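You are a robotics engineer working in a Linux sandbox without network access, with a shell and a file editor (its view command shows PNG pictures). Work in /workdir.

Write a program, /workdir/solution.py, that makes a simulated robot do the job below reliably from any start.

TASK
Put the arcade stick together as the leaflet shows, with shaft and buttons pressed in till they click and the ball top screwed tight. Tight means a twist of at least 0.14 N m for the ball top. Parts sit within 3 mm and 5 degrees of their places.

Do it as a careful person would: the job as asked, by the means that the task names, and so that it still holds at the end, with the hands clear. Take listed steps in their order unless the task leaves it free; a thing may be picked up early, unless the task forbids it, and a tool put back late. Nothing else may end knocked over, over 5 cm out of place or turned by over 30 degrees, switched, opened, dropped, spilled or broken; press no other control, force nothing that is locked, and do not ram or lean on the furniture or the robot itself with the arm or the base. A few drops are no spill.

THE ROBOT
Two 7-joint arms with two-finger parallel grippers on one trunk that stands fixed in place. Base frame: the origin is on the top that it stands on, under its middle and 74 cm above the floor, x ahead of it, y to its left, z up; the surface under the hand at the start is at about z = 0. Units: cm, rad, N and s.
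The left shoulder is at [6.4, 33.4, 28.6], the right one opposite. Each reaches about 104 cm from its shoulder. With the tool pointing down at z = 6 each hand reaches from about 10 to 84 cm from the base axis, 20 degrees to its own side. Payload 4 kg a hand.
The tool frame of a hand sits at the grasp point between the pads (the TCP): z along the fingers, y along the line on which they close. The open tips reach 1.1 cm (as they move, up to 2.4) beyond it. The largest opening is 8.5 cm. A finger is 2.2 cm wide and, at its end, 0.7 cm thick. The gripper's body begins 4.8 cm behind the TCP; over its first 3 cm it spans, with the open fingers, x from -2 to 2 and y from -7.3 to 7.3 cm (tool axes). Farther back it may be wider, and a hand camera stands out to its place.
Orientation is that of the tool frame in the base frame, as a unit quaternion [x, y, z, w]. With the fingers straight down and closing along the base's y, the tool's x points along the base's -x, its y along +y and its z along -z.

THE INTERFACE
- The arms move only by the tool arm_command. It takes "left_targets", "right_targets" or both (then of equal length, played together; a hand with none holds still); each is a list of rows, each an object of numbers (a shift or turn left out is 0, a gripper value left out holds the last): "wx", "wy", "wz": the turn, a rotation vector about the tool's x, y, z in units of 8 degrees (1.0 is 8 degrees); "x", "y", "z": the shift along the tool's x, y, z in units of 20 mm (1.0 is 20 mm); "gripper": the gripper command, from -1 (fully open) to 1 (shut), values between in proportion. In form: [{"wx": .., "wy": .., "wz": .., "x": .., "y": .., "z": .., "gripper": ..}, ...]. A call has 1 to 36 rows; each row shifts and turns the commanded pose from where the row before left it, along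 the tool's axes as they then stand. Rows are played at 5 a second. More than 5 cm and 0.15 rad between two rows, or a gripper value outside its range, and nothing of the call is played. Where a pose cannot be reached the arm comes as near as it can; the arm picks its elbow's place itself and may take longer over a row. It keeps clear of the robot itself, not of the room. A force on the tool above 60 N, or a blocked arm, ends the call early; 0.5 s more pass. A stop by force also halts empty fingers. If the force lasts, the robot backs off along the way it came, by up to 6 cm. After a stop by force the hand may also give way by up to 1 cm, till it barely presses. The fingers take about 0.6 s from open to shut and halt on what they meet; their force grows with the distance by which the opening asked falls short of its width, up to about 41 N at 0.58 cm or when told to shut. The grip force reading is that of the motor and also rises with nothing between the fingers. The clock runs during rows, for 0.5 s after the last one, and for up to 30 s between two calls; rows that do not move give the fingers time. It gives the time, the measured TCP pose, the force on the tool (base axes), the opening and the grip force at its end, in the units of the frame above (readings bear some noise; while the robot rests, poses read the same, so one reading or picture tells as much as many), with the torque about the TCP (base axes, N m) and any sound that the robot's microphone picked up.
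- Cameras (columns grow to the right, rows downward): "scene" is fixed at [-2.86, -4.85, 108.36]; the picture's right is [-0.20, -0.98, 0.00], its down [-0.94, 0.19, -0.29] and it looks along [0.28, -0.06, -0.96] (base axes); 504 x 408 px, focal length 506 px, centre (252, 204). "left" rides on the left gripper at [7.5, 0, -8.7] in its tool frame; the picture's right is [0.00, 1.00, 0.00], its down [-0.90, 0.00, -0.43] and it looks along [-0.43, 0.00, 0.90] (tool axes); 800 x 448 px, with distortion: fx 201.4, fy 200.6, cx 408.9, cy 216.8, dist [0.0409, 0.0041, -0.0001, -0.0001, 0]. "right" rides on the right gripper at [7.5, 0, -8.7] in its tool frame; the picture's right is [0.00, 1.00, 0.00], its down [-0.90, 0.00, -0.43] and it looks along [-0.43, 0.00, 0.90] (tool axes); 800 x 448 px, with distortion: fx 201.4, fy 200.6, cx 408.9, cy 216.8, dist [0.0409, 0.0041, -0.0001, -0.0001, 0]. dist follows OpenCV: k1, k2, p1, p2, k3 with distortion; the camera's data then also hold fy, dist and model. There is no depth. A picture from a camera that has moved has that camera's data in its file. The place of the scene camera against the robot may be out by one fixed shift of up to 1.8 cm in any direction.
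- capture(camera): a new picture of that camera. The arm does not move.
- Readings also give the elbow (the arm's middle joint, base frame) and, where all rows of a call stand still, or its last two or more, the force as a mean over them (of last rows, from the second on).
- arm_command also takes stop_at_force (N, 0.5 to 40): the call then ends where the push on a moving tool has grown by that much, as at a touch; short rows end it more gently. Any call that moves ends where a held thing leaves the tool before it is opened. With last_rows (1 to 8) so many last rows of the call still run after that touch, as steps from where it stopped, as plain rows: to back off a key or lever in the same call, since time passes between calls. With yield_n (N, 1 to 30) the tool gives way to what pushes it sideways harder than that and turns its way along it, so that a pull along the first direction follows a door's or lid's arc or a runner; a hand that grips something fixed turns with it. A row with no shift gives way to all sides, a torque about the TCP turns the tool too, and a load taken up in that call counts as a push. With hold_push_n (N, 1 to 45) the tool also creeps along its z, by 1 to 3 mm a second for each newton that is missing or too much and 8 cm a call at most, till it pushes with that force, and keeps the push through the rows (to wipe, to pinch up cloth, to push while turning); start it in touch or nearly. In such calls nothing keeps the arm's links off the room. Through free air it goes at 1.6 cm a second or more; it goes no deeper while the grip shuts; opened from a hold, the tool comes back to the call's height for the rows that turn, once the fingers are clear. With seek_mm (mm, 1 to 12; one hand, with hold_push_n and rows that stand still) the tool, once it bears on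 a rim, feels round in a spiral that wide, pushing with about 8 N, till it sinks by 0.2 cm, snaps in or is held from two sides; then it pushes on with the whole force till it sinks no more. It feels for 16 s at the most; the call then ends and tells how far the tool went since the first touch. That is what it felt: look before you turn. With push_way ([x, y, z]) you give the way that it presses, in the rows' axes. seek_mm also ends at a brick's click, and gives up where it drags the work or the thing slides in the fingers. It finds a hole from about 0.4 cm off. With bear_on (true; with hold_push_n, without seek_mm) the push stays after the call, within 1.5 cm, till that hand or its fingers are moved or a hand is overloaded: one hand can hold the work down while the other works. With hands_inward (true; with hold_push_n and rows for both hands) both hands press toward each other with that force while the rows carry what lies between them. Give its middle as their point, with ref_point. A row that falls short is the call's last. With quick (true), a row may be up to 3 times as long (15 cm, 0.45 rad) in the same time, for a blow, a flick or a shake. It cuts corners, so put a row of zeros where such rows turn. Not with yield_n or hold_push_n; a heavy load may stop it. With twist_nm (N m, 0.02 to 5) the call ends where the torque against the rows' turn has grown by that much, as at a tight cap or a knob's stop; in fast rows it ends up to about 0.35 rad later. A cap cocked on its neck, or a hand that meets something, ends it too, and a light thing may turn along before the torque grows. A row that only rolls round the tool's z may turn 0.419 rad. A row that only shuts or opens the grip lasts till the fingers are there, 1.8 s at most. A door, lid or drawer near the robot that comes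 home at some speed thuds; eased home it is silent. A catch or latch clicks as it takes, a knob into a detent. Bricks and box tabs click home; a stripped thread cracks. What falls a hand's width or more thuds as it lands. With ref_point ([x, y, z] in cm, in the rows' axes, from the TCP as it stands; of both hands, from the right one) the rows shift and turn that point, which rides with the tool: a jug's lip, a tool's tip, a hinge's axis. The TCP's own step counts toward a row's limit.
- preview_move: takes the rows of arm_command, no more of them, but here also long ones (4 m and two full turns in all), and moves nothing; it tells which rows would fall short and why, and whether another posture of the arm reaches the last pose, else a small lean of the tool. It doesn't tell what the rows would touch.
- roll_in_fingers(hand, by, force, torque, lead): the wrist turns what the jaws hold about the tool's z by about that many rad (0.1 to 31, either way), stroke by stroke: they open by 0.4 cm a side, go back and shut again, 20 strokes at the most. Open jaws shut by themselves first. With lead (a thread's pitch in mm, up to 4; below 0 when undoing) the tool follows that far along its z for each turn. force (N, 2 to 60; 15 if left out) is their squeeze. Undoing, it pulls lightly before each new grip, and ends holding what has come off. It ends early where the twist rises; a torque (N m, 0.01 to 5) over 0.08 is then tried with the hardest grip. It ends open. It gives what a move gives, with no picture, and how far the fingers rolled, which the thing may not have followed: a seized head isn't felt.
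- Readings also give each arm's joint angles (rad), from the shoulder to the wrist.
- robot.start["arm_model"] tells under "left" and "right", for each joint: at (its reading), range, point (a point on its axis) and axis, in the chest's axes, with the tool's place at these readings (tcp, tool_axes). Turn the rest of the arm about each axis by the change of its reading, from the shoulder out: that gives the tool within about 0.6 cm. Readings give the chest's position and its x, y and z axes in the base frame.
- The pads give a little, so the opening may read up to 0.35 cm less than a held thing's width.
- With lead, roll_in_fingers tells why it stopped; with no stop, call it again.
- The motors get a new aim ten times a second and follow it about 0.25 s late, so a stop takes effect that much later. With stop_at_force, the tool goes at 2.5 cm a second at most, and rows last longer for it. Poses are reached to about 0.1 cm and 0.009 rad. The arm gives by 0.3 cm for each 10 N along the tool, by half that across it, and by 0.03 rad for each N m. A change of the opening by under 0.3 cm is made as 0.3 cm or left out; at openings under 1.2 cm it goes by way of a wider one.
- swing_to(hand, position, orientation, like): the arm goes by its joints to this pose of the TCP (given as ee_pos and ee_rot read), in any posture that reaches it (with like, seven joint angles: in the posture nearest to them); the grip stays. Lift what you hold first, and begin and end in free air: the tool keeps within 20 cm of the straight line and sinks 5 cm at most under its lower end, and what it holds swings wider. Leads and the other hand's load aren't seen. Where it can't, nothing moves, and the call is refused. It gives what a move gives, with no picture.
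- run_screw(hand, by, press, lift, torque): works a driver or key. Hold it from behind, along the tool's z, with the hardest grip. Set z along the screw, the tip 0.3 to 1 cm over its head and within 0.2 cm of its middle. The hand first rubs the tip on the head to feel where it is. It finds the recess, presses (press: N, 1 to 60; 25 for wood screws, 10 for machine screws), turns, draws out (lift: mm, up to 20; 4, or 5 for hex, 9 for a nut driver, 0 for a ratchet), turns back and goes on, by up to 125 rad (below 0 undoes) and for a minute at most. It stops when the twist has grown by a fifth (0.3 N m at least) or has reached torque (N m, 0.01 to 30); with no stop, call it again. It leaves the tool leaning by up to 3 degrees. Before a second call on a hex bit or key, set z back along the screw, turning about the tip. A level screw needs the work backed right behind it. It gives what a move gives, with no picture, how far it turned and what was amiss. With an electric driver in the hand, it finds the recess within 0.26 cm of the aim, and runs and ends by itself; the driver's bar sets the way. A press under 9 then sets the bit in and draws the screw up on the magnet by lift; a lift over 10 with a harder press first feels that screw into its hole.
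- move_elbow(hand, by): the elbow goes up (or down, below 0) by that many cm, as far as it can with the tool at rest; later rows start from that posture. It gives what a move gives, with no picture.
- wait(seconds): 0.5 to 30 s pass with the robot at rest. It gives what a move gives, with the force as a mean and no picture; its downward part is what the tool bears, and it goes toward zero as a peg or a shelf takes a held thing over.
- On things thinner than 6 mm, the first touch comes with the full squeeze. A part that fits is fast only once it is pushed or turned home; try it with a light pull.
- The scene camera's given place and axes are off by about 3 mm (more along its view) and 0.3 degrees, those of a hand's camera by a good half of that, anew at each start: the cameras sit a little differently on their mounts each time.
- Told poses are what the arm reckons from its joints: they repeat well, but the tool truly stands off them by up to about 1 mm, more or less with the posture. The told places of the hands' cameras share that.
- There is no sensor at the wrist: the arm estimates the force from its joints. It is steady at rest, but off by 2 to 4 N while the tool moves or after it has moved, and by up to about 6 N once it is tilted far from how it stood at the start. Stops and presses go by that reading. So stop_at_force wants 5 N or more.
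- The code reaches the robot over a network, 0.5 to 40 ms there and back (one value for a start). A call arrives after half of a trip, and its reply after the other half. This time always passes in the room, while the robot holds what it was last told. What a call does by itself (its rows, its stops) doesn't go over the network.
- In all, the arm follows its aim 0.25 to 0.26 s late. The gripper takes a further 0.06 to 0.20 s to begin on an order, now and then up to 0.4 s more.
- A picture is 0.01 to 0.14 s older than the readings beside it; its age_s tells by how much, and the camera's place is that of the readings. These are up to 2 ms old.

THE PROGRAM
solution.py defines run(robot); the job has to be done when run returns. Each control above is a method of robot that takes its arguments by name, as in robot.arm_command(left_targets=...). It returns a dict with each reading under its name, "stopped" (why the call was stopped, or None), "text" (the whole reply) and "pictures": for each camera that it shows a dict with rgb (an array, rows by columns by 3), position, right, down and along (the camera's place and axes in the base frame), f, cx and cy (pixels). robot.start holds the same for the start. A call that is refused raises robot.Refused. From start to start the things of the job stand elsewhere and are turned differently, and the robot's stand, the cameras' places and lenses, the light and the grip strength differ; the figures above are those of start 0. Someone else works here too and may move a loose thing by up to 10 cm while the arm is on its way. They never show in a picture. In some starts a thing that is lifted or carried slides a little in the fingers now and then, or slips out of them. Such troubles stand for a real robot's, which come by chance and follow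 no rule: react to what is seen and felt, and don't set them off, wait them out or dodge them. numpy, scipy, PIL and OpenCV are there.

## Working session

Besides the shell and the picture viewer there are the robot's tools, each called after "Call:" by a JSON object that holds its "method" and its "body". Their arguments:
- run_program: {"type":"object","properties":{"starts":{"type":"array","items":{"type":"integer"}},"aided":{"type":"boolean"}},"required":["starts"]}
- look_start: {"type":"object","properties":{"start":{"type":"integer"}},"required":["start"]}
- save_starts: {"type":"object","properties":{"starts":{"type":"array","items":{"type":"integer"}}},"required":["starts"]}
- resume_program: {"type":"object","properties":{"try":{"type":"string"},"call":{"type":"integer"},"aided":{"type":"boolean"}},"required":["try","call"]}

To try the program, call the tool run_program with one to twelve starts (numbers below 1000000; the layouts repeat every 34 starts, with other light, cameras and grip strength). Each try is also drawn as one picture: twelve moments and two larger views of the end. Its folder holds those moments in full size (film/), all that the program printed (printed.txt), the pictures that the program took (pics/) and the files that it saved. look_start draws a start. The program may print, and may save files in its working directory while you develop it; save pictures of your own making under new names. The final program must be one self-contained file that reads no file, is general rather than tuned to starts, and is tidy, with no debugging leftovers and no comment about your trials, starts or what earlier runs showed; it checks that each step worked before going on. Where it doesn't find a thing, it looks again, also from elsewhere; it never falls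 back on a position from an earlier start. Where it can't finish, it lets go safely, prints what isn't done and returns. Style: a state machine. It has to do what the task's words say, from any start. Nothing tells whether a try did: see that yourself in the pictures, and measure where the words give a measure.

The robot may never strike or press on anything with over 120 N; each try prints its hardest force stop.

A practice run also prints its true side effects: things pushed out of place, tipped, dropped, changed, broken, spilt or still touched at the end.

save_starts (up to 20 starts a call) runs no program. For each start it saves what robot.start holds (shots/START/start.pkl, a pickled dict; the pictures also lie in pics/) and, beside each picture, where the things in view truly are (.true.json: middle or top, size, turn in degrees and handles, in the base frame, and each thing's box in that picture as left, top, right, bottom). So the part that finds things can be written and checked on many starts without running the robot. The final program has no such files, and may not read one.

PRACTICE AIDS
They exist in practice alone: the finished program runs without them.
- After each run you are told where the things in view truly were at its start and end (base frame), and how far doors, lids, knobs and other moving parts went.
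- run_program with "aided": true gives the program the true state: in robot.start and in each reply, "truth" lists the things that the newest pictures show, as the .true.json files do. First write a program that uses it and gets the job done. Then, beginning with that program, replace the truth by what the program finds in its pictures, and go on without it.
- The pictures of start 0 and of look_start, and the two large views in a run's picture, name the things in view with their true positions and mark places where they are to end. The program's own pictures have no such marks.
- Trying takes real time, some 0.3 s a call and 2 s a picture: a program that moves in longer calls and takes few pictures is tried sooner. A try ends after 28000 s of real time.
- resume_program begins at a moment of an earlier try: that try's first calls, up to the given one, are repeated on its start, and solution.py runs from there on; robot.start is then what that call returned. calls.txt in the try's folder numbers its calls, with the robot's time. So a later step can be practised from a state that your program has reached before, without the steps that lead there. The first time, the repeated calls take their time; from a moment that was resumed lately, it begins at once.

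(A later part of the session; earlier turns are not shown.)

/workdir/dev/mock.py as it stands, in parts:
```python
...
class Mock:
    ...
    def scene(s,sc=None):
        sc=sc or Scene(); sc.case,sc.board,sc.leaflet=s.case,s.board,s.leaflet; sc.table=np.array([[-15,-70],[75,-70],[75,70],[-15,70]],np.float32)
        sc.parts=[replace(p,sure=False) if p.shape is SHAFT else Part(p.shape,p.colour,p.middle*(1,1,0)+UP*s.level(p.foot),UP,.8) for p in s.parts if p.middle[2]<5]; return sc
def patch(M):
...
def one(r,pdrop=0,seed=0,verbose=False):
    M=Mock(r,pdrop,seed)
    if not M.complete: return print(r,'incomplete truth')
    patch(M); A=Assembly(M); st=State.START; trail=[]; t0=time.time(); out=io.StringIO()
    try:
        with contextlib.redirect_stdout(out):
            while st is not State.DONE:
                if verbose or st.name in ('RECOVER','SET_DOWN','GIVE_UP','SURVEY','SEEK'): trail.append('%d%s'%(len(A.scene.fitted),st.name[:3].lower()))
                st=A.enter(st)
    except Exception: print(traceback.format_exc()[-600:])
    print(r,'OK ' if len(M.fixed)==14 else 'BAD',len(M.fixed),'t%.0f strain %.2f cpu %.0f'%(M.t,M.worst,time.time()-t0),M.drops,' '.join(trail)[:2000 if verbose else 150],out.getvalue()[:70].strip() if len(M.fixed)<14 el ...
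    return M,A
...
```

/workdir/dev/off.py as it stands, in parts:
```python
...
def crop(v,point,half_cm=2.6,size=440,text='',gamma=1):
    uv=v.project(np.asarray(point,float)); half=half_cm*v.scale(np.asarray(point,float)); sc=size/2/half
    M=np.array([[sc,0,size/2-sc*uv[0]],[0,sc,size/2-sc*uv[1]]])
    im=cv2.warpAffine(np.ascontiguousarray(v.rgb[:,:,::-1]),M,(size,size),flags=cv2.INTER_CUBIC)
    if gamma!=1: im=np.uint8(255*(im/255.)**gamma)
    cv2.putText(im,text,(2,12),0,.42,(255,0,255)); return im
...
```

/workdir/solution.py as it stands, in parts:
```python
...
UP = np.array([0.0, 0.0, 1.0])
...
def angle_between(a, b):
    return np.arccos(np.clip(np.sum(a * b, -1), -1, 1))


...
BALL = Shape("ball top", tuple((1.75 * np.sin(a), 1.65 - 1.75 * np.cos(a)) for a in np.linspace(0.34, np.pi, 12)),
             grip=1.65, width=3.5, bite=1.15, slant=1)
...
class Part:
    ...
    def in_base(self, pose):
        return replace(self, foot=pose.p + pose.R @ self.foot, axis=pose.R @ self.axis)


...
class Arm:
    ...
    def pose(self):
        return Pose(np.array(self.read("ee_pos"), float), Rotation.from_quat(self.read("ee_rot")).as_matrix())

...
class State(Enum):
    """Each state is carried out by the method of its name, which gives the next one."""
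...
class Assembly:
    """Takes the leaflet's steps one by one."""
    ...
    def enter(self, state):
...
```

```bash
cd /workdir/dev && timeout 300 python - <<'E'
from mock import *
M=Mock(13,0,0); patch(M); A=Assembly(M); st=State.START
while st is not State.DONE:
    old=st; st=A.enter(st)
    if len(A.scene.fitted)==13 and old.name in ('GRASP','SET_DOWN','INSERT','THREAD','SCREW','CHECK','SEEK','LOST','RECOVER'):
        h=M.held[A.arm.hand]; b=h.in_base(M.pose[A.arm.hand]) if h is not None else ([p for p in M.parts if p.shape is BALL]+M.fixed[13:])[0]
        H=A.scene.hole
        print(old.name,'->',st.name,b.pivot,'tilt %.1f'%np.degrees(angle_between(b.axis,UP)),'belief',len(H.ways),'%.0f'%np.degrees(np.arccos(-H.ways[0,2])),'held' if h is not None else '')
E
cd .. && md5sum solution.py
```

```text
CHECK -> CHOOSE [27.93 38.72  1.64] tilt 138.0 belief 1 0 
GRASP -> CARRY [27.93 38.72  1.64] tilt 138.0 belief 1 138 held
SET_DOWN -> CHOOSE [47.3  46.82  1.75] tilt 76.0 belief 1 61 
GRASP -> CARRY [47.3  46.82  1.75] tilt 76.0 belief 1 76 held
SET_DOWN -> CHOOSE [47.75 52.48  1.65] tilt 0.0 belief 1 4 
GRASP -> CARRY [47.75 52.48  1.65] tilt 0.0 belief 1 4 held
INSERT -> THREAD [32.3   5.6  11.75] tilt 0.0 belief 1 4 held
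THREAD -> SCREW [32.15  5.3  11.75] tilt 0.0 belief 1 4 held
SCREW -> CHECK [32.15  5.3   7.45] tilt 0.0 belief 1 4 
CHECK -> SEEK [32.15  5.3   7.45] tilt 0.0 belief 1 4 
SEEK -> CHOOSE [32.15  5.3   7.45] tilt 0.0 belief 600 180 
GRASP -> CARRY [32.15  5.3   7.45] tilt 0.0 belief 175 72 held
SET_DOWN -> CHOOSE [46.93 54.    1.75] tilt 106.0 belief 175 72 
GRASP -> CARRY [46.93 54.    1.75] tilt 106.0 belief 1 106 held
SET_DOWN -> CHOOSE [47.37 37.05  1.65] tilt 0.0 belief 1 16 
GRASP -> CARRY [47.37 37.05  1.65] tilt 0.0 belief 1 17 held
INSERT -> THREAD [32.3   5.6  11.75] tilt 0.0 belief 1 17 held
THREAD -> SCREW [32.35  5.57 11.75] tilt 0.0 belief 1 17 held
SCREW -> CHECK [32.35  5.57 11.75] tilt 0.0 belief 1 17 
The arcade stick is put together.
ce8d068a9b2e84ab38ab7b5c5e37890f  solution.py
```

Call:
{"method": "run_program", "body": {"starts": [160,161,162,163,164,165,166,167,168,169,183,217], "aided": false}}

```text
start 160: the program ran to its end; ended at 781 s after 431 calls; force stops 0; side effects: none; picture: runs/035_start160/film.png
truly, at the start (base frame, cm): dust collar middle [7.9, 7.3, 0.6], turned 179.0 degrees; large arcade button middle [14.4, -19.4, 1.4], turned -148.0 degrees; large arcade button middle [24.2, -29.4, 1.4], turned 4.0 degrees; large arcade button middle [33.8, -32.7, 1.4], turned -101.0 degrees; large arcade button middle [15.9, -50.3, 1.4], turned -44.0 degrees; large arcade button middle [20.9, -39.3, 1.4], turned -129.0 degrees; large arcade button middle [50.2, -37.8, 1.4], turned -4.0 degrees; large arcade button middle [29.1, -45.5, 1.4], turned 175.0 degrees; small arcade button middle [13.7, 16.7, 1.4], turned 88.0 degrees; small arcade button middle [40.8, 20.4, 1.4], turned 123.0 degrees; lever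 shaft middle [32.0, 29.2, 4.5], turned 101.0 degrees; ball top middle [42.9, -4.6, 1.7], turned 30.0 degrees; leaflet middle [57.4, -8.6, 13.3], turned -90.0 degrees; arcade stick case middle [28.5, -8.6, 2.9], turned -90.0 degrees; sand timer middle [28.0, -93.0, 3.5], turned 90.0 degrees
truly, at the end (base frame, cm): shaft sleeve middle [27.3, 0.6, 7.7], turned 82.0 degrees; dust collar middle [27.3, 0.5, 6.4], turned 149.0 degrees; large arcade button middle [27.7, -7.4, 5.2], turned -130.0 degrees; large arcade button middle [24.2, -19.7, 5.2], turned 4.0 degrees; large arcade button middle [23.5, -7.4, 5.2], turned -58.0 degrees; large arcade button middle [24.9, -11.5, 5.2], turned -4.0 degrees; large arcade button middle [29.1, -15.6, 5.2], turned -49.0 degrees; large arcade button middle [28.4, -19.7, 5.2], turned -33.0 degrees; large arcade button middle [24.9, -15.6, 5.2], turned 79.0 degrees; large arcade button middle [29.1, -11.5, 5.2], turned -108.0 degrees; small arcade button middle [35.3, -15.4, 5.2], turned 42.0 degrees; small arcade button middle [35.3, -19.4, 5.2], turned 154.0 degrees; lever shaft middle [27.3, 0.6, 7.1], turned -35.0 degrees; ball top middle [27.3, 0.6, 11.4], turned -150.0 degrees; peg board middle [30.1, 23.2, 1.3], turned -79.0 degrees; leaflet middle [57.4, -8.6, 13.3], turned -90.0 degrees
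The arcade stick is put together.

start 161: the program ran to its end; ended at 715 s after 402 calls; force stops 0; side effects: none; picture: runs/035_start161/film.png
truly, at the start (base frame, cm): shaft sleeve middle [42.3, 15.7, 1.9], turned 26.0 degrees; dust collar middle [24.5, 23.0, 1.6], turned 64.0 degrees; large arcade button middle [5.5, -20.6, 1.4], turned 92.0 degrees; large arcade button middle [48.9, -15.8, 1.4], turned 21.0 degrees; large arcade button middle [47.0, -24.4, 1.4], turned -39.0 degrees; large arcade button middle [19.8, -22.0, 1.4], turned 84.0 degrees; large arcade button middle [54.5, -37.4, 1.4], turned 5.0 degrees; large arcade button middle [25.6, -43.5, 1.4], turned 172.0 degrees; large arcade button middle [23.4, -29.6, 1.4], turned -59.0 degrees; large arcade button middle [39.9, -35.6, 1.4], turned -179.0 degrees; small arcade button middle [42.4, 24.1, 1.4], turned 75.0 degrees; small arcade button middle [33.5, 38.8, 1.4], turned -116.0 degrees; lever shaft middle [32.5, 30.8, 4.5], turned 86.0 degrees; ball top middle [47.4, 9.1, 1.7], turned 75.0 degrees; leaflet middle [62.7, -9.0, 13.3], turned -89.0 degrees; arcade stick case middle [33.5, -3.6, 2.9], turned -90.0 degrees
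truly, at the end (base frame, cm): shaft sleeve middle [32.3, 5.6, 7.7], turned 13.0 degrees; dust collar middle [32.3, 5.6, 6.4], turned 50.0 degrees; large arcade button middle [29.9, -10.6, 5.2], turned 48.0 degrees; large arcade button middle [29.2, -14.7, 5.2], turned 39.0 degrees; large arcade button middle [34.1, -10.6, 5.2], turned -25.0 degrees; large arcade button middle [29.9, -6.5, 5.2], turned 158.0 degrees; large arcade button middle [28.5, -2.4, 5.2], turned 64.0 degrees; large arcade button middle [33.4, -14.7, 5.2], turned -117.0 degrees; large arcade button middle [32.7, -2.4, 5.2], turned -34.0 degrees; large arcade button middle [34.1, -6.5, 5.2], turned -64.0 degrees; small arcade button middle [40.3, -10.4, 5.2], turned 56.0 degrees; small arcade button middle [40.3, -14.4, 5.2], turned -144.0 degrees; lever shaft middle [32.3, 5.6, 7.1], turned -34.0 degrees; ball top middle [32.3, 5.6, 11.4], turned -91.0 degrees; peg board middle [29.1, 25.5, 1.3], turned -94.0 degrees; leaflet middle [62.7, -9.0, 13.3], turned -89.0 degrees
The arcade stick is put together.

start 162: the program ran to its end; ended at 775 s after 440 calls; force stops 0; side effects: none; picture: runs/035_start162/film.png
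truly, at the start (base frame, cm): shaft sleeve middle [14.1, 19.7, 1.9], turned -155.0 degrees; dust collar middle [21.9, 41.4, 0.6], turned -27.0 degrees; large arcade button middle [13.2, -22.3, 1.4], turned -7.0 degrees; large arcade button middle [21.0, -31.6, 1.4], turned 118.0 degrees; large arcade button middle [40.6, -29.0, 1.4], turned -127.0 degrees; large arcade button middle [9.1, -3.9, 1.4], turned 73.0 degrees; large arcade button middle [34.9, -18.0, 1.4], turned 128.0 degrees; large arcade button middle [8.5, -13.1, 1.4], turned -17.0 degrees; large arcade button middle [32.8, -31.7, 1.4], turned 125.0 degrees; large arcade button middle [32.9, -40.3, 1.4], turned -120.0 degrees; small arcade button middle [6.4, 24.9, 1.4], turned 50.0 degrees; small arcade button middle [32.8, 40.4, 1.4], turned -113.0 degrees; lever shaft middle [31.8, 33.4, 4.5], turned 100.0 degrees; ball top middle [40.6, 29.0, 1.7], turned -16.0 degrees; leaflet middle [54.2, 1.3, 13.3], turned -88.0 degrees; arcade stick case middle [28.5, 1.4, 2.9], turned -90.0 degrees
truly, at the end (base frame, cm): shaft sleeve middle [27.2, 10.7, 7.7], turned -167.0 degrees; dust collar middle [27.2, 10.7, 6.4], turned -100.0 degrees; large arcade button middle [27.6, 2.6, 5.2], turned -2.0 degrees; large arcade button middle [24.2, -9.7, 5.2], turned 171.0 degrees; large arcade button middle [29.1, -5.5, 5.2], turned -101.0 degrees; large arcade button middle [24.8, -1.5, 5.2], turned 104.0 degrees; large arcade button middle [23.4, 2.6, 5.2], turned -163.0 degrees; large arcade button middle [28.4, -9.6, 5.2], turned 58.0 degrees; large arcade button middle [24.9, -5.6, 5.2], turned 169.0 degrees; large arcade button middle [29.0, -1.4, 5.2], turned 27.0 degrees; small arcade button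 middle [35.3, -5.3, 5.2], turned 17.0 degrees; small arcade button middle [35.3, -9.3, 5.2], turned 167.0 degrees; ball top middle [27.2, 10.6, 11.4], turned 177.0 degrees; peg board middle [29.8, 27.5, 1.3], turned -80.0 degrees
The arcade stick is put together.

start 163: the program ran to its end; ended at 736 s after 402 calls; force stops 0; side effects: none; picture: runs/035_start163/film.png
truly, at the start (base frame, cm): shaft sleeve middle [31.3, 6.8, 1.9], turned -124.0 degrees; dust collar middle [36.3, 12.5, 1.6], turned 9.0 degrees; large arcade button middle [39.4, -33.0, 1.4], turned 159.0 degrees; large arcade button middle [17.0, -27.2, 1.4], turned 46.0 degrees; large arcade button middle [21.7, -37.0, 1.4], turned -152.0 degrees; large arcade button middle [13.9, -11.3, 1.4], turned -8.0 degrees; large arcade button middle [32.1, -33.8, 1.4], turned 114.0 degrees; large arcade button middle [47.6, -36.3, 1.4], turned -55.0 degrees; large arcade button middle [52.4, -45.1, 1.4], turned -97.0 degrees; large arcade button middle [40.8, -40.8, 1.4], turned -65.0 degrees; small arcade button middle [18.3, 18.4, 1.4], turned -74.0 degrees; small arcade button middle [26.6, 5.3, 1.4], turned 72.0 degrees; lever shaft middle [44.5, 22.8, 4.5], turned 86.0 degrees; ball top middle [17.9, 8.2, 1.7], turned -132.0 degrees; leaflet middle [60.3, -9.7, 13.3], turned -85.0 degrees; arcade stick case middle [33.5, -13.6, 2.9], turned -90.0 degrees
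truly, at the end (base frame, cm): shaft sleeve middle [32.3, -4.4, 7.7], turned -140.0 degrees; dust collar middle [32.2, -4.5, 6.4], turned -6.0 degrees; large arcade button middle [32.7, -12.4, 5.2], turned -155.0 degrees; large arcade button middle [29.2, -24.7, 5.2], turned 15.0 degrees; large arcade button middle [34.1, -20.6, 5.2], turned -56.0 degrees; large arcade button middle [33.4, -24.7, 5.2], turned 49.0 degrees; large arcade button middle [28.5, -12.4, 5.2], turned 162.0 degrees; large arcade button middle [29.9, -16.5, 5.2], turned -9.0 degrees; large arcade button middle [29.9, -20.6, 5.2], turned -52.0 degrees; large arcade button middle [34.1, -16.5, 5.2], turned -33.0 degrees; small arcade button middle [40.3, -20.4, 5.2], turned -130.0 degrees; small arcade button middle [40.3, -24.4, 5.2], turned 60.0 degrees; lever shaft middle [32.3, -4.4, 7.1], turned -80.0 degrees; ball top middle [32.3, -4.4, 11.4], turned 16.0 degrees; peg board middle [41.1, 17.5, 1.3], turned -94.0 degrees; leaflet middle [60.3, -9.7, 13.3], turned -85.0 degrees
The arcade stick is put together.

start 164: the program ran to its end; ended at 725 s after 402 calls; force stops 0; side effects: none; picture: runs/035_start164/film.png
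truly, at the start (base frame, cm): shaft sleeve middle [46.5, 28.9, 1.9], turned 140.0 degrees; dust collar middle [10.6, 19.0, 0.6], turned -72.0 degrees; large arcade button middle [47.0, -5.0, 1.4], turned -11.0 degrees; large arcade button middle [13.1, 7.7, 1.4], turned 41.0 degrees; large arcade button middle [57.0, -19.7, 1.4], turned 139.0 degrees; large arcade button middle [38.4, -38.1, 1.4], turned -179.0 degrees; large arcade button middle [8.6, -13.5, 1.4], turned 128.0 degrees; large arcade button middle [23.7, -13.0, 1.4], turned 78.0 degrees; large arcade button middle [41.7, -22.4, 1.4], turned -67.0 degrees; large arcade button middle [18.2, -25.8, 1.4], turned -62.0 degrees; small arcade button middle [46.7, 12.9, 1.4], turned -90.0 degrees; small arcade button middle [20.7, 36.0, 1.4], turned 47.0 degrees; lever shaft middle [33.3, 43.4, 4.5], turned 111.0 degrees; ball top middle [33.3, 31.1, 2.7], turned -101.0 degrees; arcade stick case middle [33.5, 6.4, 2.9], turned -90.0 degrees; leaflet middle [61.2, 12.2, 13.3], turned -91.0 degrees
truly, at the end (base frame, cm): shaft sleeve middle [32.3, 15.6, 7.7], turned 110.0 degrees; dust collar middle [32.3, 15.5, 6.4], turned -102.0 degrees; large arcade button middle [32.7, 7.6, 5.2], turned 35.0 degrees; large arcade button middle [29.2, -4.7, 5.2], turned 12.0 degrees; large arcade button middle [28.5, 7.6, 5.2], turned -177.0 degrees; large arcade button middle [29.9, 3.5, 5.2], turned -118.0 degrees; large arcade button middle [34.1, -0.6, 5.2], turned 84.0 degrees; large arcade button middle [33.4, -4.7, 5.2], turned 78.0 degrees; large arcade button middle [29.9, -0.6, 5.2], turned -33.0 degrees; large arcade button middle [34.1, 3.5, 5.2], turned 75.0 degrees; small arcade button middle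 [40.3, -0.4, 5.2], turned -45.0 degrees; small arcade button middle [40.3, -4.4, 5.2], turned -26.0 degrees; ball top middle [32.3, 15.6, 11.4], turned -152.0 degrees; peg board middle [32.5, 37.2, 1.3], turned -69.0 degrees; leaflet middle [61.2, 12.2, 13.3], turned -91.0 degrees
The arcade stick is put together.

start 165: the program ran to its end; ended at 707 s after 393 calls; force stops 0; side effects: none; picture: runs/035_start165/film.png
truly, at the start (base frame, cm): shaft sleeve middle [44.4, 17.5, 2.9], turned 106.0 degrees; dust collar middle [43.5, 23.7, 1.6], turned -42.0 degrees; large arcade button middle [38.8, -32.4, 1.4], turned 177.0 degrees; large arcade button middle [18.5, -21.7, 1.4], turned 155.0 degrees; large arcade button middle [30.3, -43.9, 1.4], turned 133.0 degrees; large arcade button middle [25.0, -25.7, 1.4], turned -156.0 degrees; large arcade button middle [46.2, -22.6, 1.4], turned 150.0 degrees; large arcade button middle [37.2, -23.3, 1.4], turned -154.0 degrees; large arcade button middle [39.7, -39.1, 1.4], turned -96.0 degrees; large arcade button middle [15.9, -38.4, 1.4], turned 126.0 degrees; small arcade button middle [41.2, 37.0, 1.4], turned 49.0 degrees; small arcade button middle [47.7, 6.0, 1.4], turned 123.0 degrees; lever shaft middle [45.6, 29.8, 4.5], turned 91.0 degrees; ball top middle [23.7, 19.1, 1.7], turned 55.0 degrees; peg board middle [42.7, 24.2, 1.3], turned -89.0 degrees; leaflet middle [62.4, -3.6, 13.3], turned -90.0 degrees
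truly, at the end (base frame, cm): shaft sleeve middle [32.3, 5.6, 7.7], turned 74.0 degrees; dust collar middle [32.3, 5.6, 6.4], turned -71.0 degrees; large arcade button middle [32.7, -2.4, 5.2], turned -136.0 degrees; large arcade button middle [34.1, -6.5, 5.2], turned -102.0 degrees; large arcade button middle [34.1, -10.6, 5.2], turned -164.0 degrees; large arcade button middle [33.4, -14.7, 5.2], turned -138.0 degrees; large arcade button middle [28.5, -2.4, 5.2], turned 56.0 degrees; large arcade button middle [29.9, -6.5, 5.2], turned -92.0 degrees; large arcade button middle [29.9, -10.6, 5.2], turned -33.0 degrees; large arcade button middle [29.2, -14.7, 5.2], turned -169.0 degrees; small arcade button middle [40.3, -10.4, 5.2], turned -10.0 degrees; small arcade button middle [40.3, -14.4, 5.2], turned -161.0 degrees; lever shaft middle [32.3, 5.6, 7.1], turned -49.0 degrees; ball top middle [32.3, 5.6, 11.4], turned -99.0 degrees; peg board middle [42.7, 24.2, 1.3], turned -89.0 degrees
The arcade stick is put together.

start 166: the program ran to its end; ended at 862 s after 499 calls; force stops 0; side effects: none; picture: runs/035_start166/film.png
truly, at the start (base frame, cm): shaft sleeve middle [13.5, 12.3, 1.9], turned -102.0 degrees; dust collar middle [33.9, 16.4, 1.6], turned 76.0 degrees; large arcade button middle [43.9, -45.4, 1.4], turned 175.0 degrees; large arcade button middle [44.7, -38.0, 1.4], turned 96.0 degrees; large arcade button middle [20.4, -38.8, 1.4], turned -101.0 degrees; large arcade button middle [13.6, 1.7, 1.4], turned -36.0 degrees; large arcade button middle [11.6, -24.9, 1.4], turned -157.0 degrees; large arcade button middle [45.6, -25.4, 1.4], turned -15.0 degrees; large arcade button middle [27.2,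 -43.6, 1.4], turned 69.0 degrees; large arcade button middle [11.0, -16.3, 1.4], turned -56.0 degrees; small arcade button middle [23.2, 18.9, 1.4], turned -123.0 degrees; small arcade button middle [56.6, 28.9, 1.4], turned -148.0 degrees; lever shaft middle [37.6, 27.0, 4.5], turned 90.0 degrees; ball top middle [30.0, 38.2, 1.7], turned -164.0 degrees; leaflet middle [61.8, -0.2, 13.3], turned -88.0 degrees; arcade stick case middle [33.5, -3.6, 2.9], turned -90.0 degrees
truly, at the end (base frame, cm): shaft sleeve middle [32.3, 5.6, 7.7], turned -134.0 degrees; dust collar middle [32.3, 5.5, 6.4], turned 77.0 degrees; large arcade button middle [29.9, -10.6, 5.2], turned -140.0 degrees; large arcade button middle [34.1, -6.5, 5.2], turned -172.0 degrees; large arcade button middle [34.1, -10.6, 5.2], turned -26.0 degrees; large arcade button middle [29.9, -6.5, 5.2], turned -63.0 degrees; large arcade button middle [28.5, -2.4, 5.2], turned 161.0 degrees; large arcade button middle [33.4, -14.7, 5.2], turned 11.0 degrees; large arcade button middle [32.7, -2.4, 5.2], turned 138.0 degrees; large arcade button middle [29.2, -14.7, 5.2], turned -130.0 degrees; small arcade button middle [40.3, -10.4, 5.2], turned -171.0 degrees; small arcade button middle [40.3, -14.4, 5.2], turned -137.0 degrees; ball top middle [32.3, 5.6, 11.4], turned 113.0 degrees; peg board middle [34.6, 21.5, 1.3], turned -90.0 degrees
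The arcade stick is put together.

start 167: the program ran to its end; ended at 708 s after 384 calls; force stops 0; side effects: none; picture: runs/035_start167/film.png
truly, at the start (base frame, cm): shaft sleeve middle [40.7, 5.1, 1.9], turned 71.0 degrees; dust collar middle [22.4, 9.6, 0.6], turned -79.0 degrees; large arcade button middle [32.4, -45.5, 1.4], turned -75.0 degrees; large arcade button middle [24.6, -40.9, 1.4], turned -109.0 degrees; large arcade button middle [35.5, -38.0, 1.4], turned 16.0 degrees; large arcade button middle [14.5, -41.9, 1.4], turned -115.0 degrees; large arcade button middle [49.0, -17.7, 1.4], turned -112.0 degrees; large arcade button middle [40.0, -44.6, 1.4], turned 5.0 degrees; large arcade button middle [51.6, -53.3, 1.4], turned -159.0 degrees; large arcade button middle [48.6, -30.7, 1.4], turned 29.0 degrees; small arcade button middle [60.0, 10.0, 1.4], turned 113.0 degrees; small arcade button middle [28.0, 22.9, 1.4], turned 54.0 degrees; lever shaft middle [40.3, 23.0, 4.5], turned 93.0 degrees; ball top middle [47.5, -8.2, 1.7], turned -46.0 degrees; leaflet middle [62.7, -15.7, 13.3], turned -90.0 degrees; peg board middle [37.6, 17.3, 1.3], turned -87.0 degrees
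truly, at the end (base frame, cm): shaft sleeve middle [32.3, -4.4, 7.7], turned 57.0 degrees; dust collar middle [32.3, -4.4, 6.4], turned -94.0 degrees; large arcade button middle [32.7, -12.4, 5.2], turned -15.0 degrees; large arcade button middle [34.1, -16.5, 5.2], turned -17.0 degrees; large arcade button middle [34.1, -20.6, 5.2], turned 40.0 degrees; large arcade button middle [29.9, -16.5, 5.2], turned -37.0 degrees; large arcade button middle [28.5, -12.4, 5.2], turned -103.0 degrees; large arcade button middle [33.4, -24.7, 5.2], turned 49.0 degrees; large arcade button middle [29.9, -20.6, 5.2], turned -117.0 degrees; large arcade button middle [29.2, -24.7, 5.2], turned 48.0 degrees; small arcade button middle [40.3, -20.4, 5.2], turned 78.0 degrees; small arcade button middle [40.3, -24.4, 5.2], turned -5.0 degrees; lever shaft middle [32.3, -4.4, 7.1], turned -61.0 degrees; ball top middle [32.3, -4.4, 11.4], turned 117.0 degrees; leaflet middle [62.7, -15.7, 13.3], turned -90.0 degrees; peg board middle [37.6, 17.3, 1.3], turned -87.0 degrees
The arcade stick is put together.

start 168: the program ran to its end; ended at 713 s after 392 calls; force stops 0; side effects: none; picture: runs/035_start168/film.png
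truly, at the start (base frame, cm): shaft sleeve middle [46.5, -2.3, 1.9], turned -99.0 degrees; dust collar middle [16.0, 20.4, 0.6], turned 161.0 degrees; large arcade button middle [22.2, -27.3, 1.4], turned 30.0 degrees; large arcade button middle [51.6, -42.8, 1.4], turned 91.0 degrees; large arcade button middle [10.0, -21.5, 1.4], turned -138.0 degrees; large arcade button middle [43.3, -45.6, 1.4], turned 160.0 degrees; large arcade button middle [48.8, -14.1, 1.4], turned 18.0 degrees; large arcade button middle [28.0, -45.2, 1.4], turned 19.0 degrees; large arcade button middle [16.8, -18.1, 1.4], turned 20.0 degrees; large arcade button middle [38.9, -30.7, 1.4], turned 57.0 degrees; small arcade button middle [15.3, 13.4, 1.4], turned -15.0 degrees; small arcade button middle [46.4, 33.4, 1.4], turned 101.0 degrees; lever shaft middle [40.2, 29.6, 4.5], turned 93.0 degrees; ball top middle [51.2, 18.1, 1.7], turned 134.0 degrees; leaflet middle [62.4, -8.6, 13.3], turned -90.0 degrees; arcade stick case middle [33.5, -8.6, 2.9], turned -90.0 degrees
truly, at the end (base frame, cm): shaft sleeve middle [32.3, 0.6, 7.7], turned -124.0 degrees; dust collar middle [32.4, 0.7, 6.4], turned 129.0 degrees; large arcade button middle [29.9, -15.6, 5.2], turned 49.0 degrees; large arcade button middle [29.2, -19.7, 5.2], turned 152.0 degrees; large arcade button middle [34.1, -15.6, 5.2], turned -139.0 degrees; large arcade button middle [29.9, -11.5, 5.2], turned -146.0 degrees; large arcade button middle [28.5, -7.4, 5.2], turned 19.0 degrees; large arcade button middle [33.4, -19.7, 5.2], turned 80.0 degrees; large arcade button middle [32.7, -7.4, 5.2], turned 37.0 degrees; large arcade button middle [34.1, -11.5, 5.2], turned 71.0 degrees; small arcade button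 middle [40.3, -15.4, 5.2], turned -54.0 degrees; small arcade button middle [40.3, -19.4, 5.2], turned 102.0 degrees; lever shaft middle [32.3, 0.6, 7.1], turned -53.0 degrees; ball top middle [32.3, 0.6, 11.4], turned -26.0 degrees; peg board middle [37.4, 24.0, 1.3], turned -87.0 degrees; leaflet middle [62.4, -8.6, 13.3], turned -90.0 degrees
The arcade stick is put together.

start 169: the program ran to its end; ended at 712 s after 380 calls; force stops 0; side effects: none; picture: runs/035_start169/film.png
truly, at the start (base frame, cm): shaft sleeve middle [43.7, 42.8, 1.9], turned -101.0 degrees; dust collar middle [52.5, 37.1, 0.6], turned -9.0 degrees; large arcade button middle [38.8, -34.1, 1.4], turned -21.0 degrees; large arcade button middle [26.6, -19.2, 1.4], turned -177.0 degrees; large arcade button middle [52.1, -28.7, 1.4], turned 48.0 degrees; large arcade button middle [47.5, -21.2, 1.4], turned -72.0 degrees; large arcade button middle [13.7, -15.1, 1.4], turned -1.0 degrees; large arcade button middle [38.3, -44.4, 1.4], turned -164.0 degrees; large arcade button middle [20.9, -23.3, 1.4], turned -85.0 degrees; large arcade button middle [47.2, -36.4, 1.4], turned -133.0 degrees; small arcade button middle [17.9, 1.7, 1.4], turned -104.0 degrees; small arcade button middle [31.3, 44.0, 1.4], turned -157.0 degrees; lever shaft middle [41.7, 35.2, 4.5], turned 96.0 degrees; ball top middle [33.7, 34.0, 2.7], turned -126.0 degrees; leaflet middle [58.7, 5.7, 13.3], turned -95.0 degrees; peg board middle [39.3, 29.4, 1.3], turned -84.0 degrees
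truly, at the end (base frame, cm): shaft sleeve middle [32.2, 10.6, 7.7], turned -153.0 degrees; dust collar middle [32.2, 10.7, 6.4], turned -45.0 degrees; large arcade button middle [32.7, 2.6, 5.2], turned 42.0 degrees; large arcade button middle [29.2, -9.7, 5.2], turned -131.0 degrees; large arcade button middle [28.5, 2.6, 5.2], turned 155.0 degrees; large arcade button middle [29.9, -1.5, 5.2], turned -43.0 degrees; large arcade button middle [34.1, -5.6, 5.2], turned 73.0 degrees; large arcade button middle [33.4, -9.7, 5.2], turned -169.0 degrees; large arcade button middle [29.9, -5.6, 5.2], turned -68.0 degrees; large arcade button middle [34.1, -1.5, 5.2], turned -101.0 degrees; small arcade button middle [40.3, -5.4, 5.2], turned -100.0 degrees; small arcade button middle [40.3, -9.4, 5.2], turned 163.0 degrees; ball top middle [32.3, 10.6, 11.4], turned 156.0 degrees; peg board middle [39.3, 29.4, 1.3], turned -84.0 degrees
The arcade stick is put together.

start 183: the program ran to its end; ended at 784 s after 430 calls; force stops 0; side effects: none; picture: runs/035_start183/film.png
truly, at the start (base frame, cm): shaft sleeve middle [46.2, 3.5, 1.9], turned 18.0 degrees; dust collar middle [15.2, 17.8, 0.6], turned -173.0 degrees; large arcade button middle [10.4, -19.4, 1.4], turned -129.0 degrees; large arcade button middle [48.1, -24.7, 1.4], turned 90.0 degrees; large arcade button middle [40.4, -26.0, 1.4], turned -38.0 degrees; large arcade button middle [29.9, -25.7, 1.4], turned 104.0 degrees; large arcade button middle [48.0, -2.2, 1.4], turned -162.0 degrees; large arcade button middle [54.2, -30.5, 1.4], turned -144.0 degrees; large arcade button middle [38.2, -40.5, 1.4], turned -73.0 degrees; large arcade button middle [30.1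, -35.4, 1.4], turned -14.0 degrees; small arcade button middle [16.6, 0.2, 1.4], turned -61.0 degrees; small arcade button middle [49.5, 29.3, 1.4], turned 136.0 degrees; lever shaft middle [38.0, 30.9, 4.5], turned 78.0 degrees; ball top middle [27.9, 38.7, 1.6], turned -148.0 degrees; leaflet middle [62.4, -3.5, 13.3], turned -90.0 degrees; arcade stick case middle [33.5, -3.6, 2.9], turned -90.0 degrees
truly, at the end (base frame, cm): shaft sleeve middle [32.3, 5.6, 7.7], turned 7.0 degrees; dust collar middle [32.4, 5.7, 6.4], turned 151.0 degrees; large arcade button middle [29.9, -10.6, 5.2], turned -101.0 degrees; large arcade button middle [29.2, -14.7, 5.2], turned 95.0 degrees; large arcade button middle [28.5, -2.4, 5.2], turned 33.0 degrees; large arcade button middle [33.4, -14.7, 5.2], turned 125.0 degrees; large arcade button middle [34.1, -10.6, 5.2], turned 104.0 degrees; large arcade button middle [29.9, -6.5, 5.2], turned -87.0 degrees; large arcade button middle [32.7, -2.4, 5.2], turned -19.0 degrees; large arcade button middle [34.1, -6.5, 5.2], turned 48.0 degrees; small arcade button middle [40.3, -10.4, 5.2], turned -40.0 degrees; small arcade button middle [40.3, -14.4, 5.2], turned 154.0 degrees; ball top middle [32.3, 5.6, 11.4], turned 134.0 degrees; peg board middle [33.8, 26.2, 1.3], turned -102.0 degrees
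The arcade stick is put together.

start 217: the program ran to its end; ended at 729 s after 399 calls; force stops 0; side effects: none; picture: runs/035_start217/film.png
truly, at the start (base frame, cm): shaft sleeve middle [46.2, 3.5, 1.9], turned 18.0 degrees; dust collar middle [15.2, 17.8, 0.6], turned -173.0 degrees; large arcade button middle [10.4, -19.4, 1.4], turned -129.0 degrees; large arcade button middle [48.1, -24.7, 1.4], turned 90.0 degrees; large arcade button middle [40.4, -26.0, 1.4], turned -38.0 degrees; large arcade button middle [29.9, -25.7, 1.4], turned 104.0 degrees; large arcade button middle [48.0, -2.2, 1.4], turned -162.0 degrees; large arcade button middle [54.2, -30.5, 1.4], turned -144.0 degrees; large arcade button middle [38.2, -40.5, 1.4], turned -73.0 degrees; large arcade button middle [30.1, -35.4, 1.4], turned -14.0 degrees; small arcade button middle [16.6, 0.2, 1.4], turned -61.0 degrees; small arcade button middle [49.5, 29.3, 1.4], turned 136.0 degrees; lever shaft middle [38.0, 30.9, 4.5], turned 78.0 degrees; ball top middle [27.9, 38.7, 1.6], turned -148.0 degrees; peg board middle [33.9, 26.2, 1.3], turned -102.0 degrees; leaflet middle [62.4, -3.5, 13.3], turned -90.0 degrees
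truly, at the end (base frame, cm): shaft sleeve middle [32.3, 5.6, 7.7], turned 2.0 degrees; dust collar middle [32.3, 5.6, 6.4], turned 156.0 degrees; large arcade button middle [32.7, -2.4, 5.2], turned -98.0 degrees; large arcade button middle [29.2, -14.7, 5.2], turned 120.0 degrees; large arcade button middle [34.1, -10.6, 5.2], turned -13.0 degrees; large arcade button middle [33.4, -14.7, 5.2], turned 124.0 degrees; large arcade button middle [28.5, -2.4, 5.2], turned -178.0 degrees; large arcade button middle [29.9, -6.5, 5.2], turned -101.0 degrees; large arcade button middle [29.9, -10.6, 5.2], turned -10.0 degrees; large arcade button middle [34.1, -6.5, 5.2], turned 56.0 degrees; small arcade button middle [40.3, -10.4, 5.2], turned -40.0 degrees; small arcade button middle [40.3, -14.4, 5.2], turned 155.0 degrees; ball top middle [32.3, 5.6, 11.4], turned -158.0 degrees; peg board middle [33.9, 26.2, 1.3], turned -102.0 degrees
The arcade stick is put together.
```

```bash
cd /workdir; md5sum solution.py; wc -l solution.py; for d in runs/035_start*; do echo $d waits=$(grep -c ' wait' $d/calls.txt) calls=$(wc -l < $d/calls.txt); tail -n 3 $d/printed.txt; done; ls runs | tail -15; ls runs/035_start160* runs/035_start160*/film
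```

```text
ce8d068a9b2e84ab38ab7b5c5e37890f  solution.py
2180 solution.py
runs/035_start160 waits=0 calls=431
The arcade stick is put together.
runs/035_start161 waits=0 calls=402
The arcade stick is put together.
runs/035_start162 waits=0 calls=440
The arcade stick is put together.
runs/035_start163 waits=0 calls=402
The arcade stick is put together.
runs/035_start164 waits=0 calls=402
The arcade stick is put together.
runs/035_start165 waits=0 calls=393
The arcade stick is put together.
runs/035_start166 waits=2 calls=499
The arcade stick is put together.
runs/035_start167 waits=0 calls=384
The arcade stick is put together.
runs/035_start168 waits=0 calls=392
The arcade stick is put together.
runs/035_start169 waits=0 calls=380
The arcade stick is put together.
runs/035_start183 waits=0 calls=430
The arcade stick is put together.
runs/035_start217 waits=0 calls=399
The arcade stick is put together.
034_start3481
034_start3515
034_start3549
035_start160
035_start161
035_start162
035_start163
035_start164
035_start165
035_start166
035_start167
035_start168
035_start169
035_start183
035_start217
runs/035_start160:
calls.txt
film
film.png
pics
printed.txt
solution.py

runs/035_start160/film:
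00_0s.png
01_36s.png
02_72s.png
03_100s.png
04_134s.png
05_167s.png
06_234s.png
07_290s.png
08_362s.png
09_450s.png
10_665s.png
11_781s.png
```

```bash
cd /workdir; d=runs/035_start166; grep -n -B6 -A4 ' wait' $d/calls.txt | cut -c1-260; echo; head -5 $d/calls.txt | cut -c1-200; ls $d/pics | wc -l; ls $d/pics | head; grep -c capture $d/calls.txt; cat $d/printed.txt; grep -n -B14 -A8 'robot.wait\|"wait"' solution.py | head -120
```

```text
94-94 119.0 s capture
95-95 120.1 s arm_command
96-96 122.2 s arm_command
97-97 124.1 s arm_command
98-98 124.1 s preview_move
99-99 126.9 s arm_command
100:100 128.9 s wait
101-101 131.6 s arm_command
102-102 131.6 s preview_move
103-103 135.7 s arm_command
104-104 136.9 s move_elbow
--
293-293 369.6 s capture
294-294 370.9 s arm_command
295-295 372.8 s arm_command
296-296 373.9 s arm_command
297-297 373.9 s preview_move
298-298 376.1 s arm_command
299:299 378.1 s wait
300-300 380.4 s arm_command
301-301 380.4 s preview_move
302-302 386.1 s arm_command
303-303 386.1 s capture

1 1.1 s arm_command
2 3.8 s swing_to
3 10.1 s swing_to
4 10.8 s arm_command
5 10.8 s capture
196
000_left.json
000_left.png
000_right.json
000_right.png
000_scene.json
000_scene.png
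006_left.json
006_left.png
007_right.json
007_right.png
95
The arcade stick is put together.
2125-
2126-    def recover(self):
2127-        """After a move that didn't get there, go straight up, untangle the arm if it recurs, and plan anew."""
2128-        arm = self.arm
2129-        arm.feel_to(max(arm.aim.p[2] + 1, 16), 30)
2130-        if self.visits[State.RECOVER] % 3 == 0:
2131-            arm.swing_home()
2132-        return State.CHOOSE if arm.load is None else State.CARRY
2133-
2134-    def lost(self):
2135-        """The part has left the fingers: let it come to rest. From right over its place, it may have fallen in."""
2136-        arm, step = self.arm, self.step
2137-        off_place = np.linalg.norm((arm.load.in_base(arm.pose).foot - self.scene.entry(step))[:2])
2138-        arm.load = None
2139:        self.link.call("wait", seconds=1.5)
2140-        if off_place < 1 and step.shape is not BALL:
2141-            arm.move(raised(arm.aim, 2), gap=7)
2142-            if self.is_seated(0.8):
2143-                return State.CHECK if step.shape in (SLEEVE, COLLAR) else State.PRESS
2144-        return State.SEEK
2145-
2146-    def seek(self):
2147-        """Look whether this step's part lies astray on the panel; if not, look over the table."""
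```

```bash
cd /workdir; python - <<'E'
import glob
from PIL import Image, ImageDraw
ds=sorted(glob.glob('runs/035_start*'))
W,H=420,345
m=Image.new('RGB',(W*4,H*3))
for i,d in enumerate(ds):
    f=sorted(glob.glob(d+'/film/11_*.png'))[0]
    im=Image.open(f).convert('RGB').crop((120,60,400,290)).resize((W,H),Image.LANCZOS)
    ImageDraw.Draw(im).text((4,4),d[-8:],fill=(255,255,0))
    m.paste(im,((i%4)*W,(i//4)*H))
m.save('dev/m035.png')
E
```

```text
(no output)
```

View /workdir/dev/m035.png

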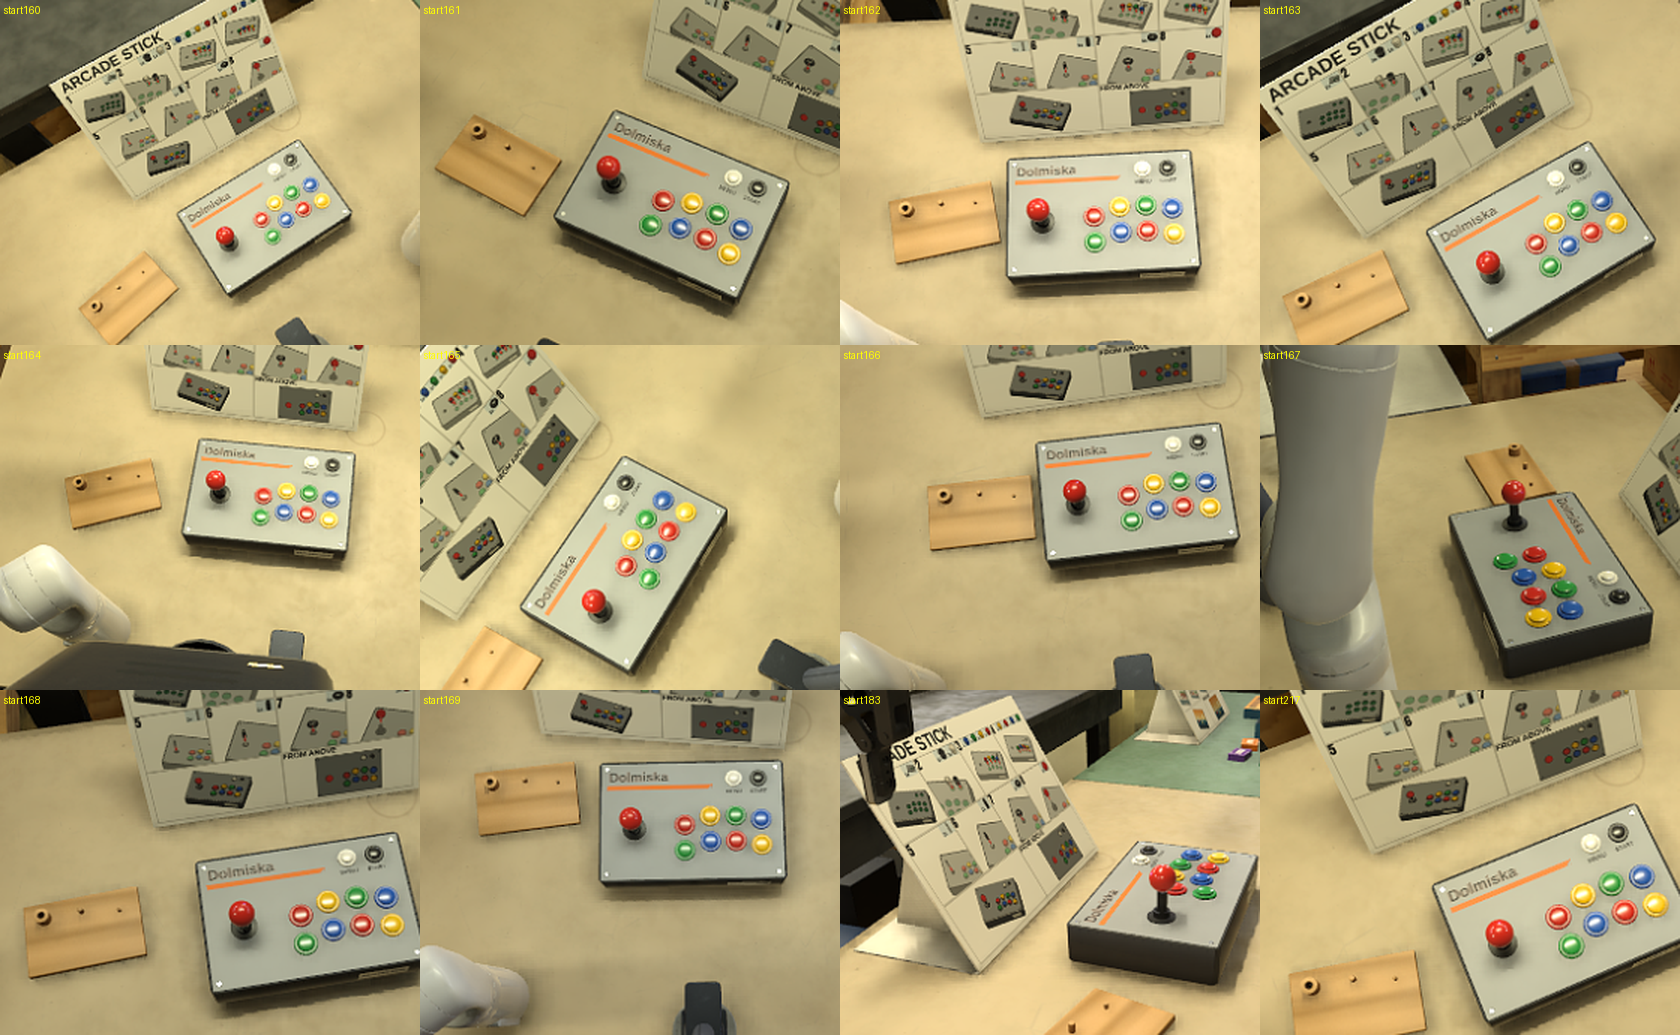

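```bash
cd /workdir; d=runs/035_start166; ls $d/pics/*.png | xargs -n1 basename | tr '\n' ' '; echo; grep capture $d/calls.txt | awk '{print $1}' | tr '\n' ' '; echo; python - <<'E'
import glob
from PIL import Image, ImageDraw
d='runs/035_start166'
caps=[int(l.split()[0]) for l in open(d+'/calls.txt') if 'capture' in l]
pics=[p for p in sorted(glob.glob(d+'/pics/*.png')) if '/000_' not in p]
print(len(caps),len(pics))
sel=[]
for w in (100,299):
    i=max(k for k,c in enumerate(caps) if c<w)
    sel+=[i,i+1,i+2]
m=Image.new('RGB',(1800,672))
for n,i in enumerate(sel):
    im=Image.open(pics[i]).convert('RGB').resize((600,336))
    ImageDraw.Draw(im).text((4,4),f'call {caps[i]} {pics[i].split("/")[-1]}',fill=(255,0,255))
    m.paste(im,((n%3)*600,(n//3)*336))
m.save('dev/m035_166.png')
E
```

```text
000_left.png 000_right.png 000_scene.png 006_left.png 007_right.png 009_left.png 010_right.png 013_left.png 014_right.png 016_left.png 017_right.png 024_right.png 027_right.png 031_right.png 034_right.png 038_right.png 045_right.png 064_left.png 067_left.png 071_left.png 074_left.png 078_left.png 086_left.png 101_left.png 104_left.png 110_right.png 113_right.png 126_right.png 130_right.png 133_right.png 138_left.png 139_right.png 141_left.png 142_right.png 144_left.png 145_right.png 148_left.png 149_right.png 157_right.png 160_right.png 166_right.png 181_right.png 184_right.png 191_right.png 205_right.png 208_right.png 221_right.png 224_right.png 230_right.png 244_right.png 248_right.png 254_right.png 268_right.png 271_right.png 283_right.png 286_right.png 293_right.png 306_right.png 309_right.png 315_right.png 329_right.png 332_right.png 343_right.png 346_right.png 349_right.png 353_left.png 354_right.png 357_left.png 358_right.png 360_left.png 361_right.png 363_left.png 364_right.png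 370_right.png 373_right.png 376_right.png 382_right.png 397_left.png 400_left.png 403_left.png 410_left.png 422_left.png 426_left.png 434_left.png 446_right.png 449_right.png 455_right.png 462_right.png 465_right.png 468_right.png 475_right.png 482_right.png 487_left.png 490_left.png 502_left.png 505_left.png 511_left.png 551_left.png 
5 6 8 9 11 12 14 15 20 23 26 29 32 38 53 56 59 62 65 71 83 86 91 94 105 108 111 115 116 118 119 121 122 124 125 131 134 140 153 156 162 175 178 189 192 198 211 214 220 233 236 247 250 256 268 271 277 290 293 303 306 309 313 314 316 317 319 320 322 323 328 331 334 340 354 357 360 366 378 381 389 400 403 409 416 419 422 428 435 440 443 454 457 463 497 
95 95
```

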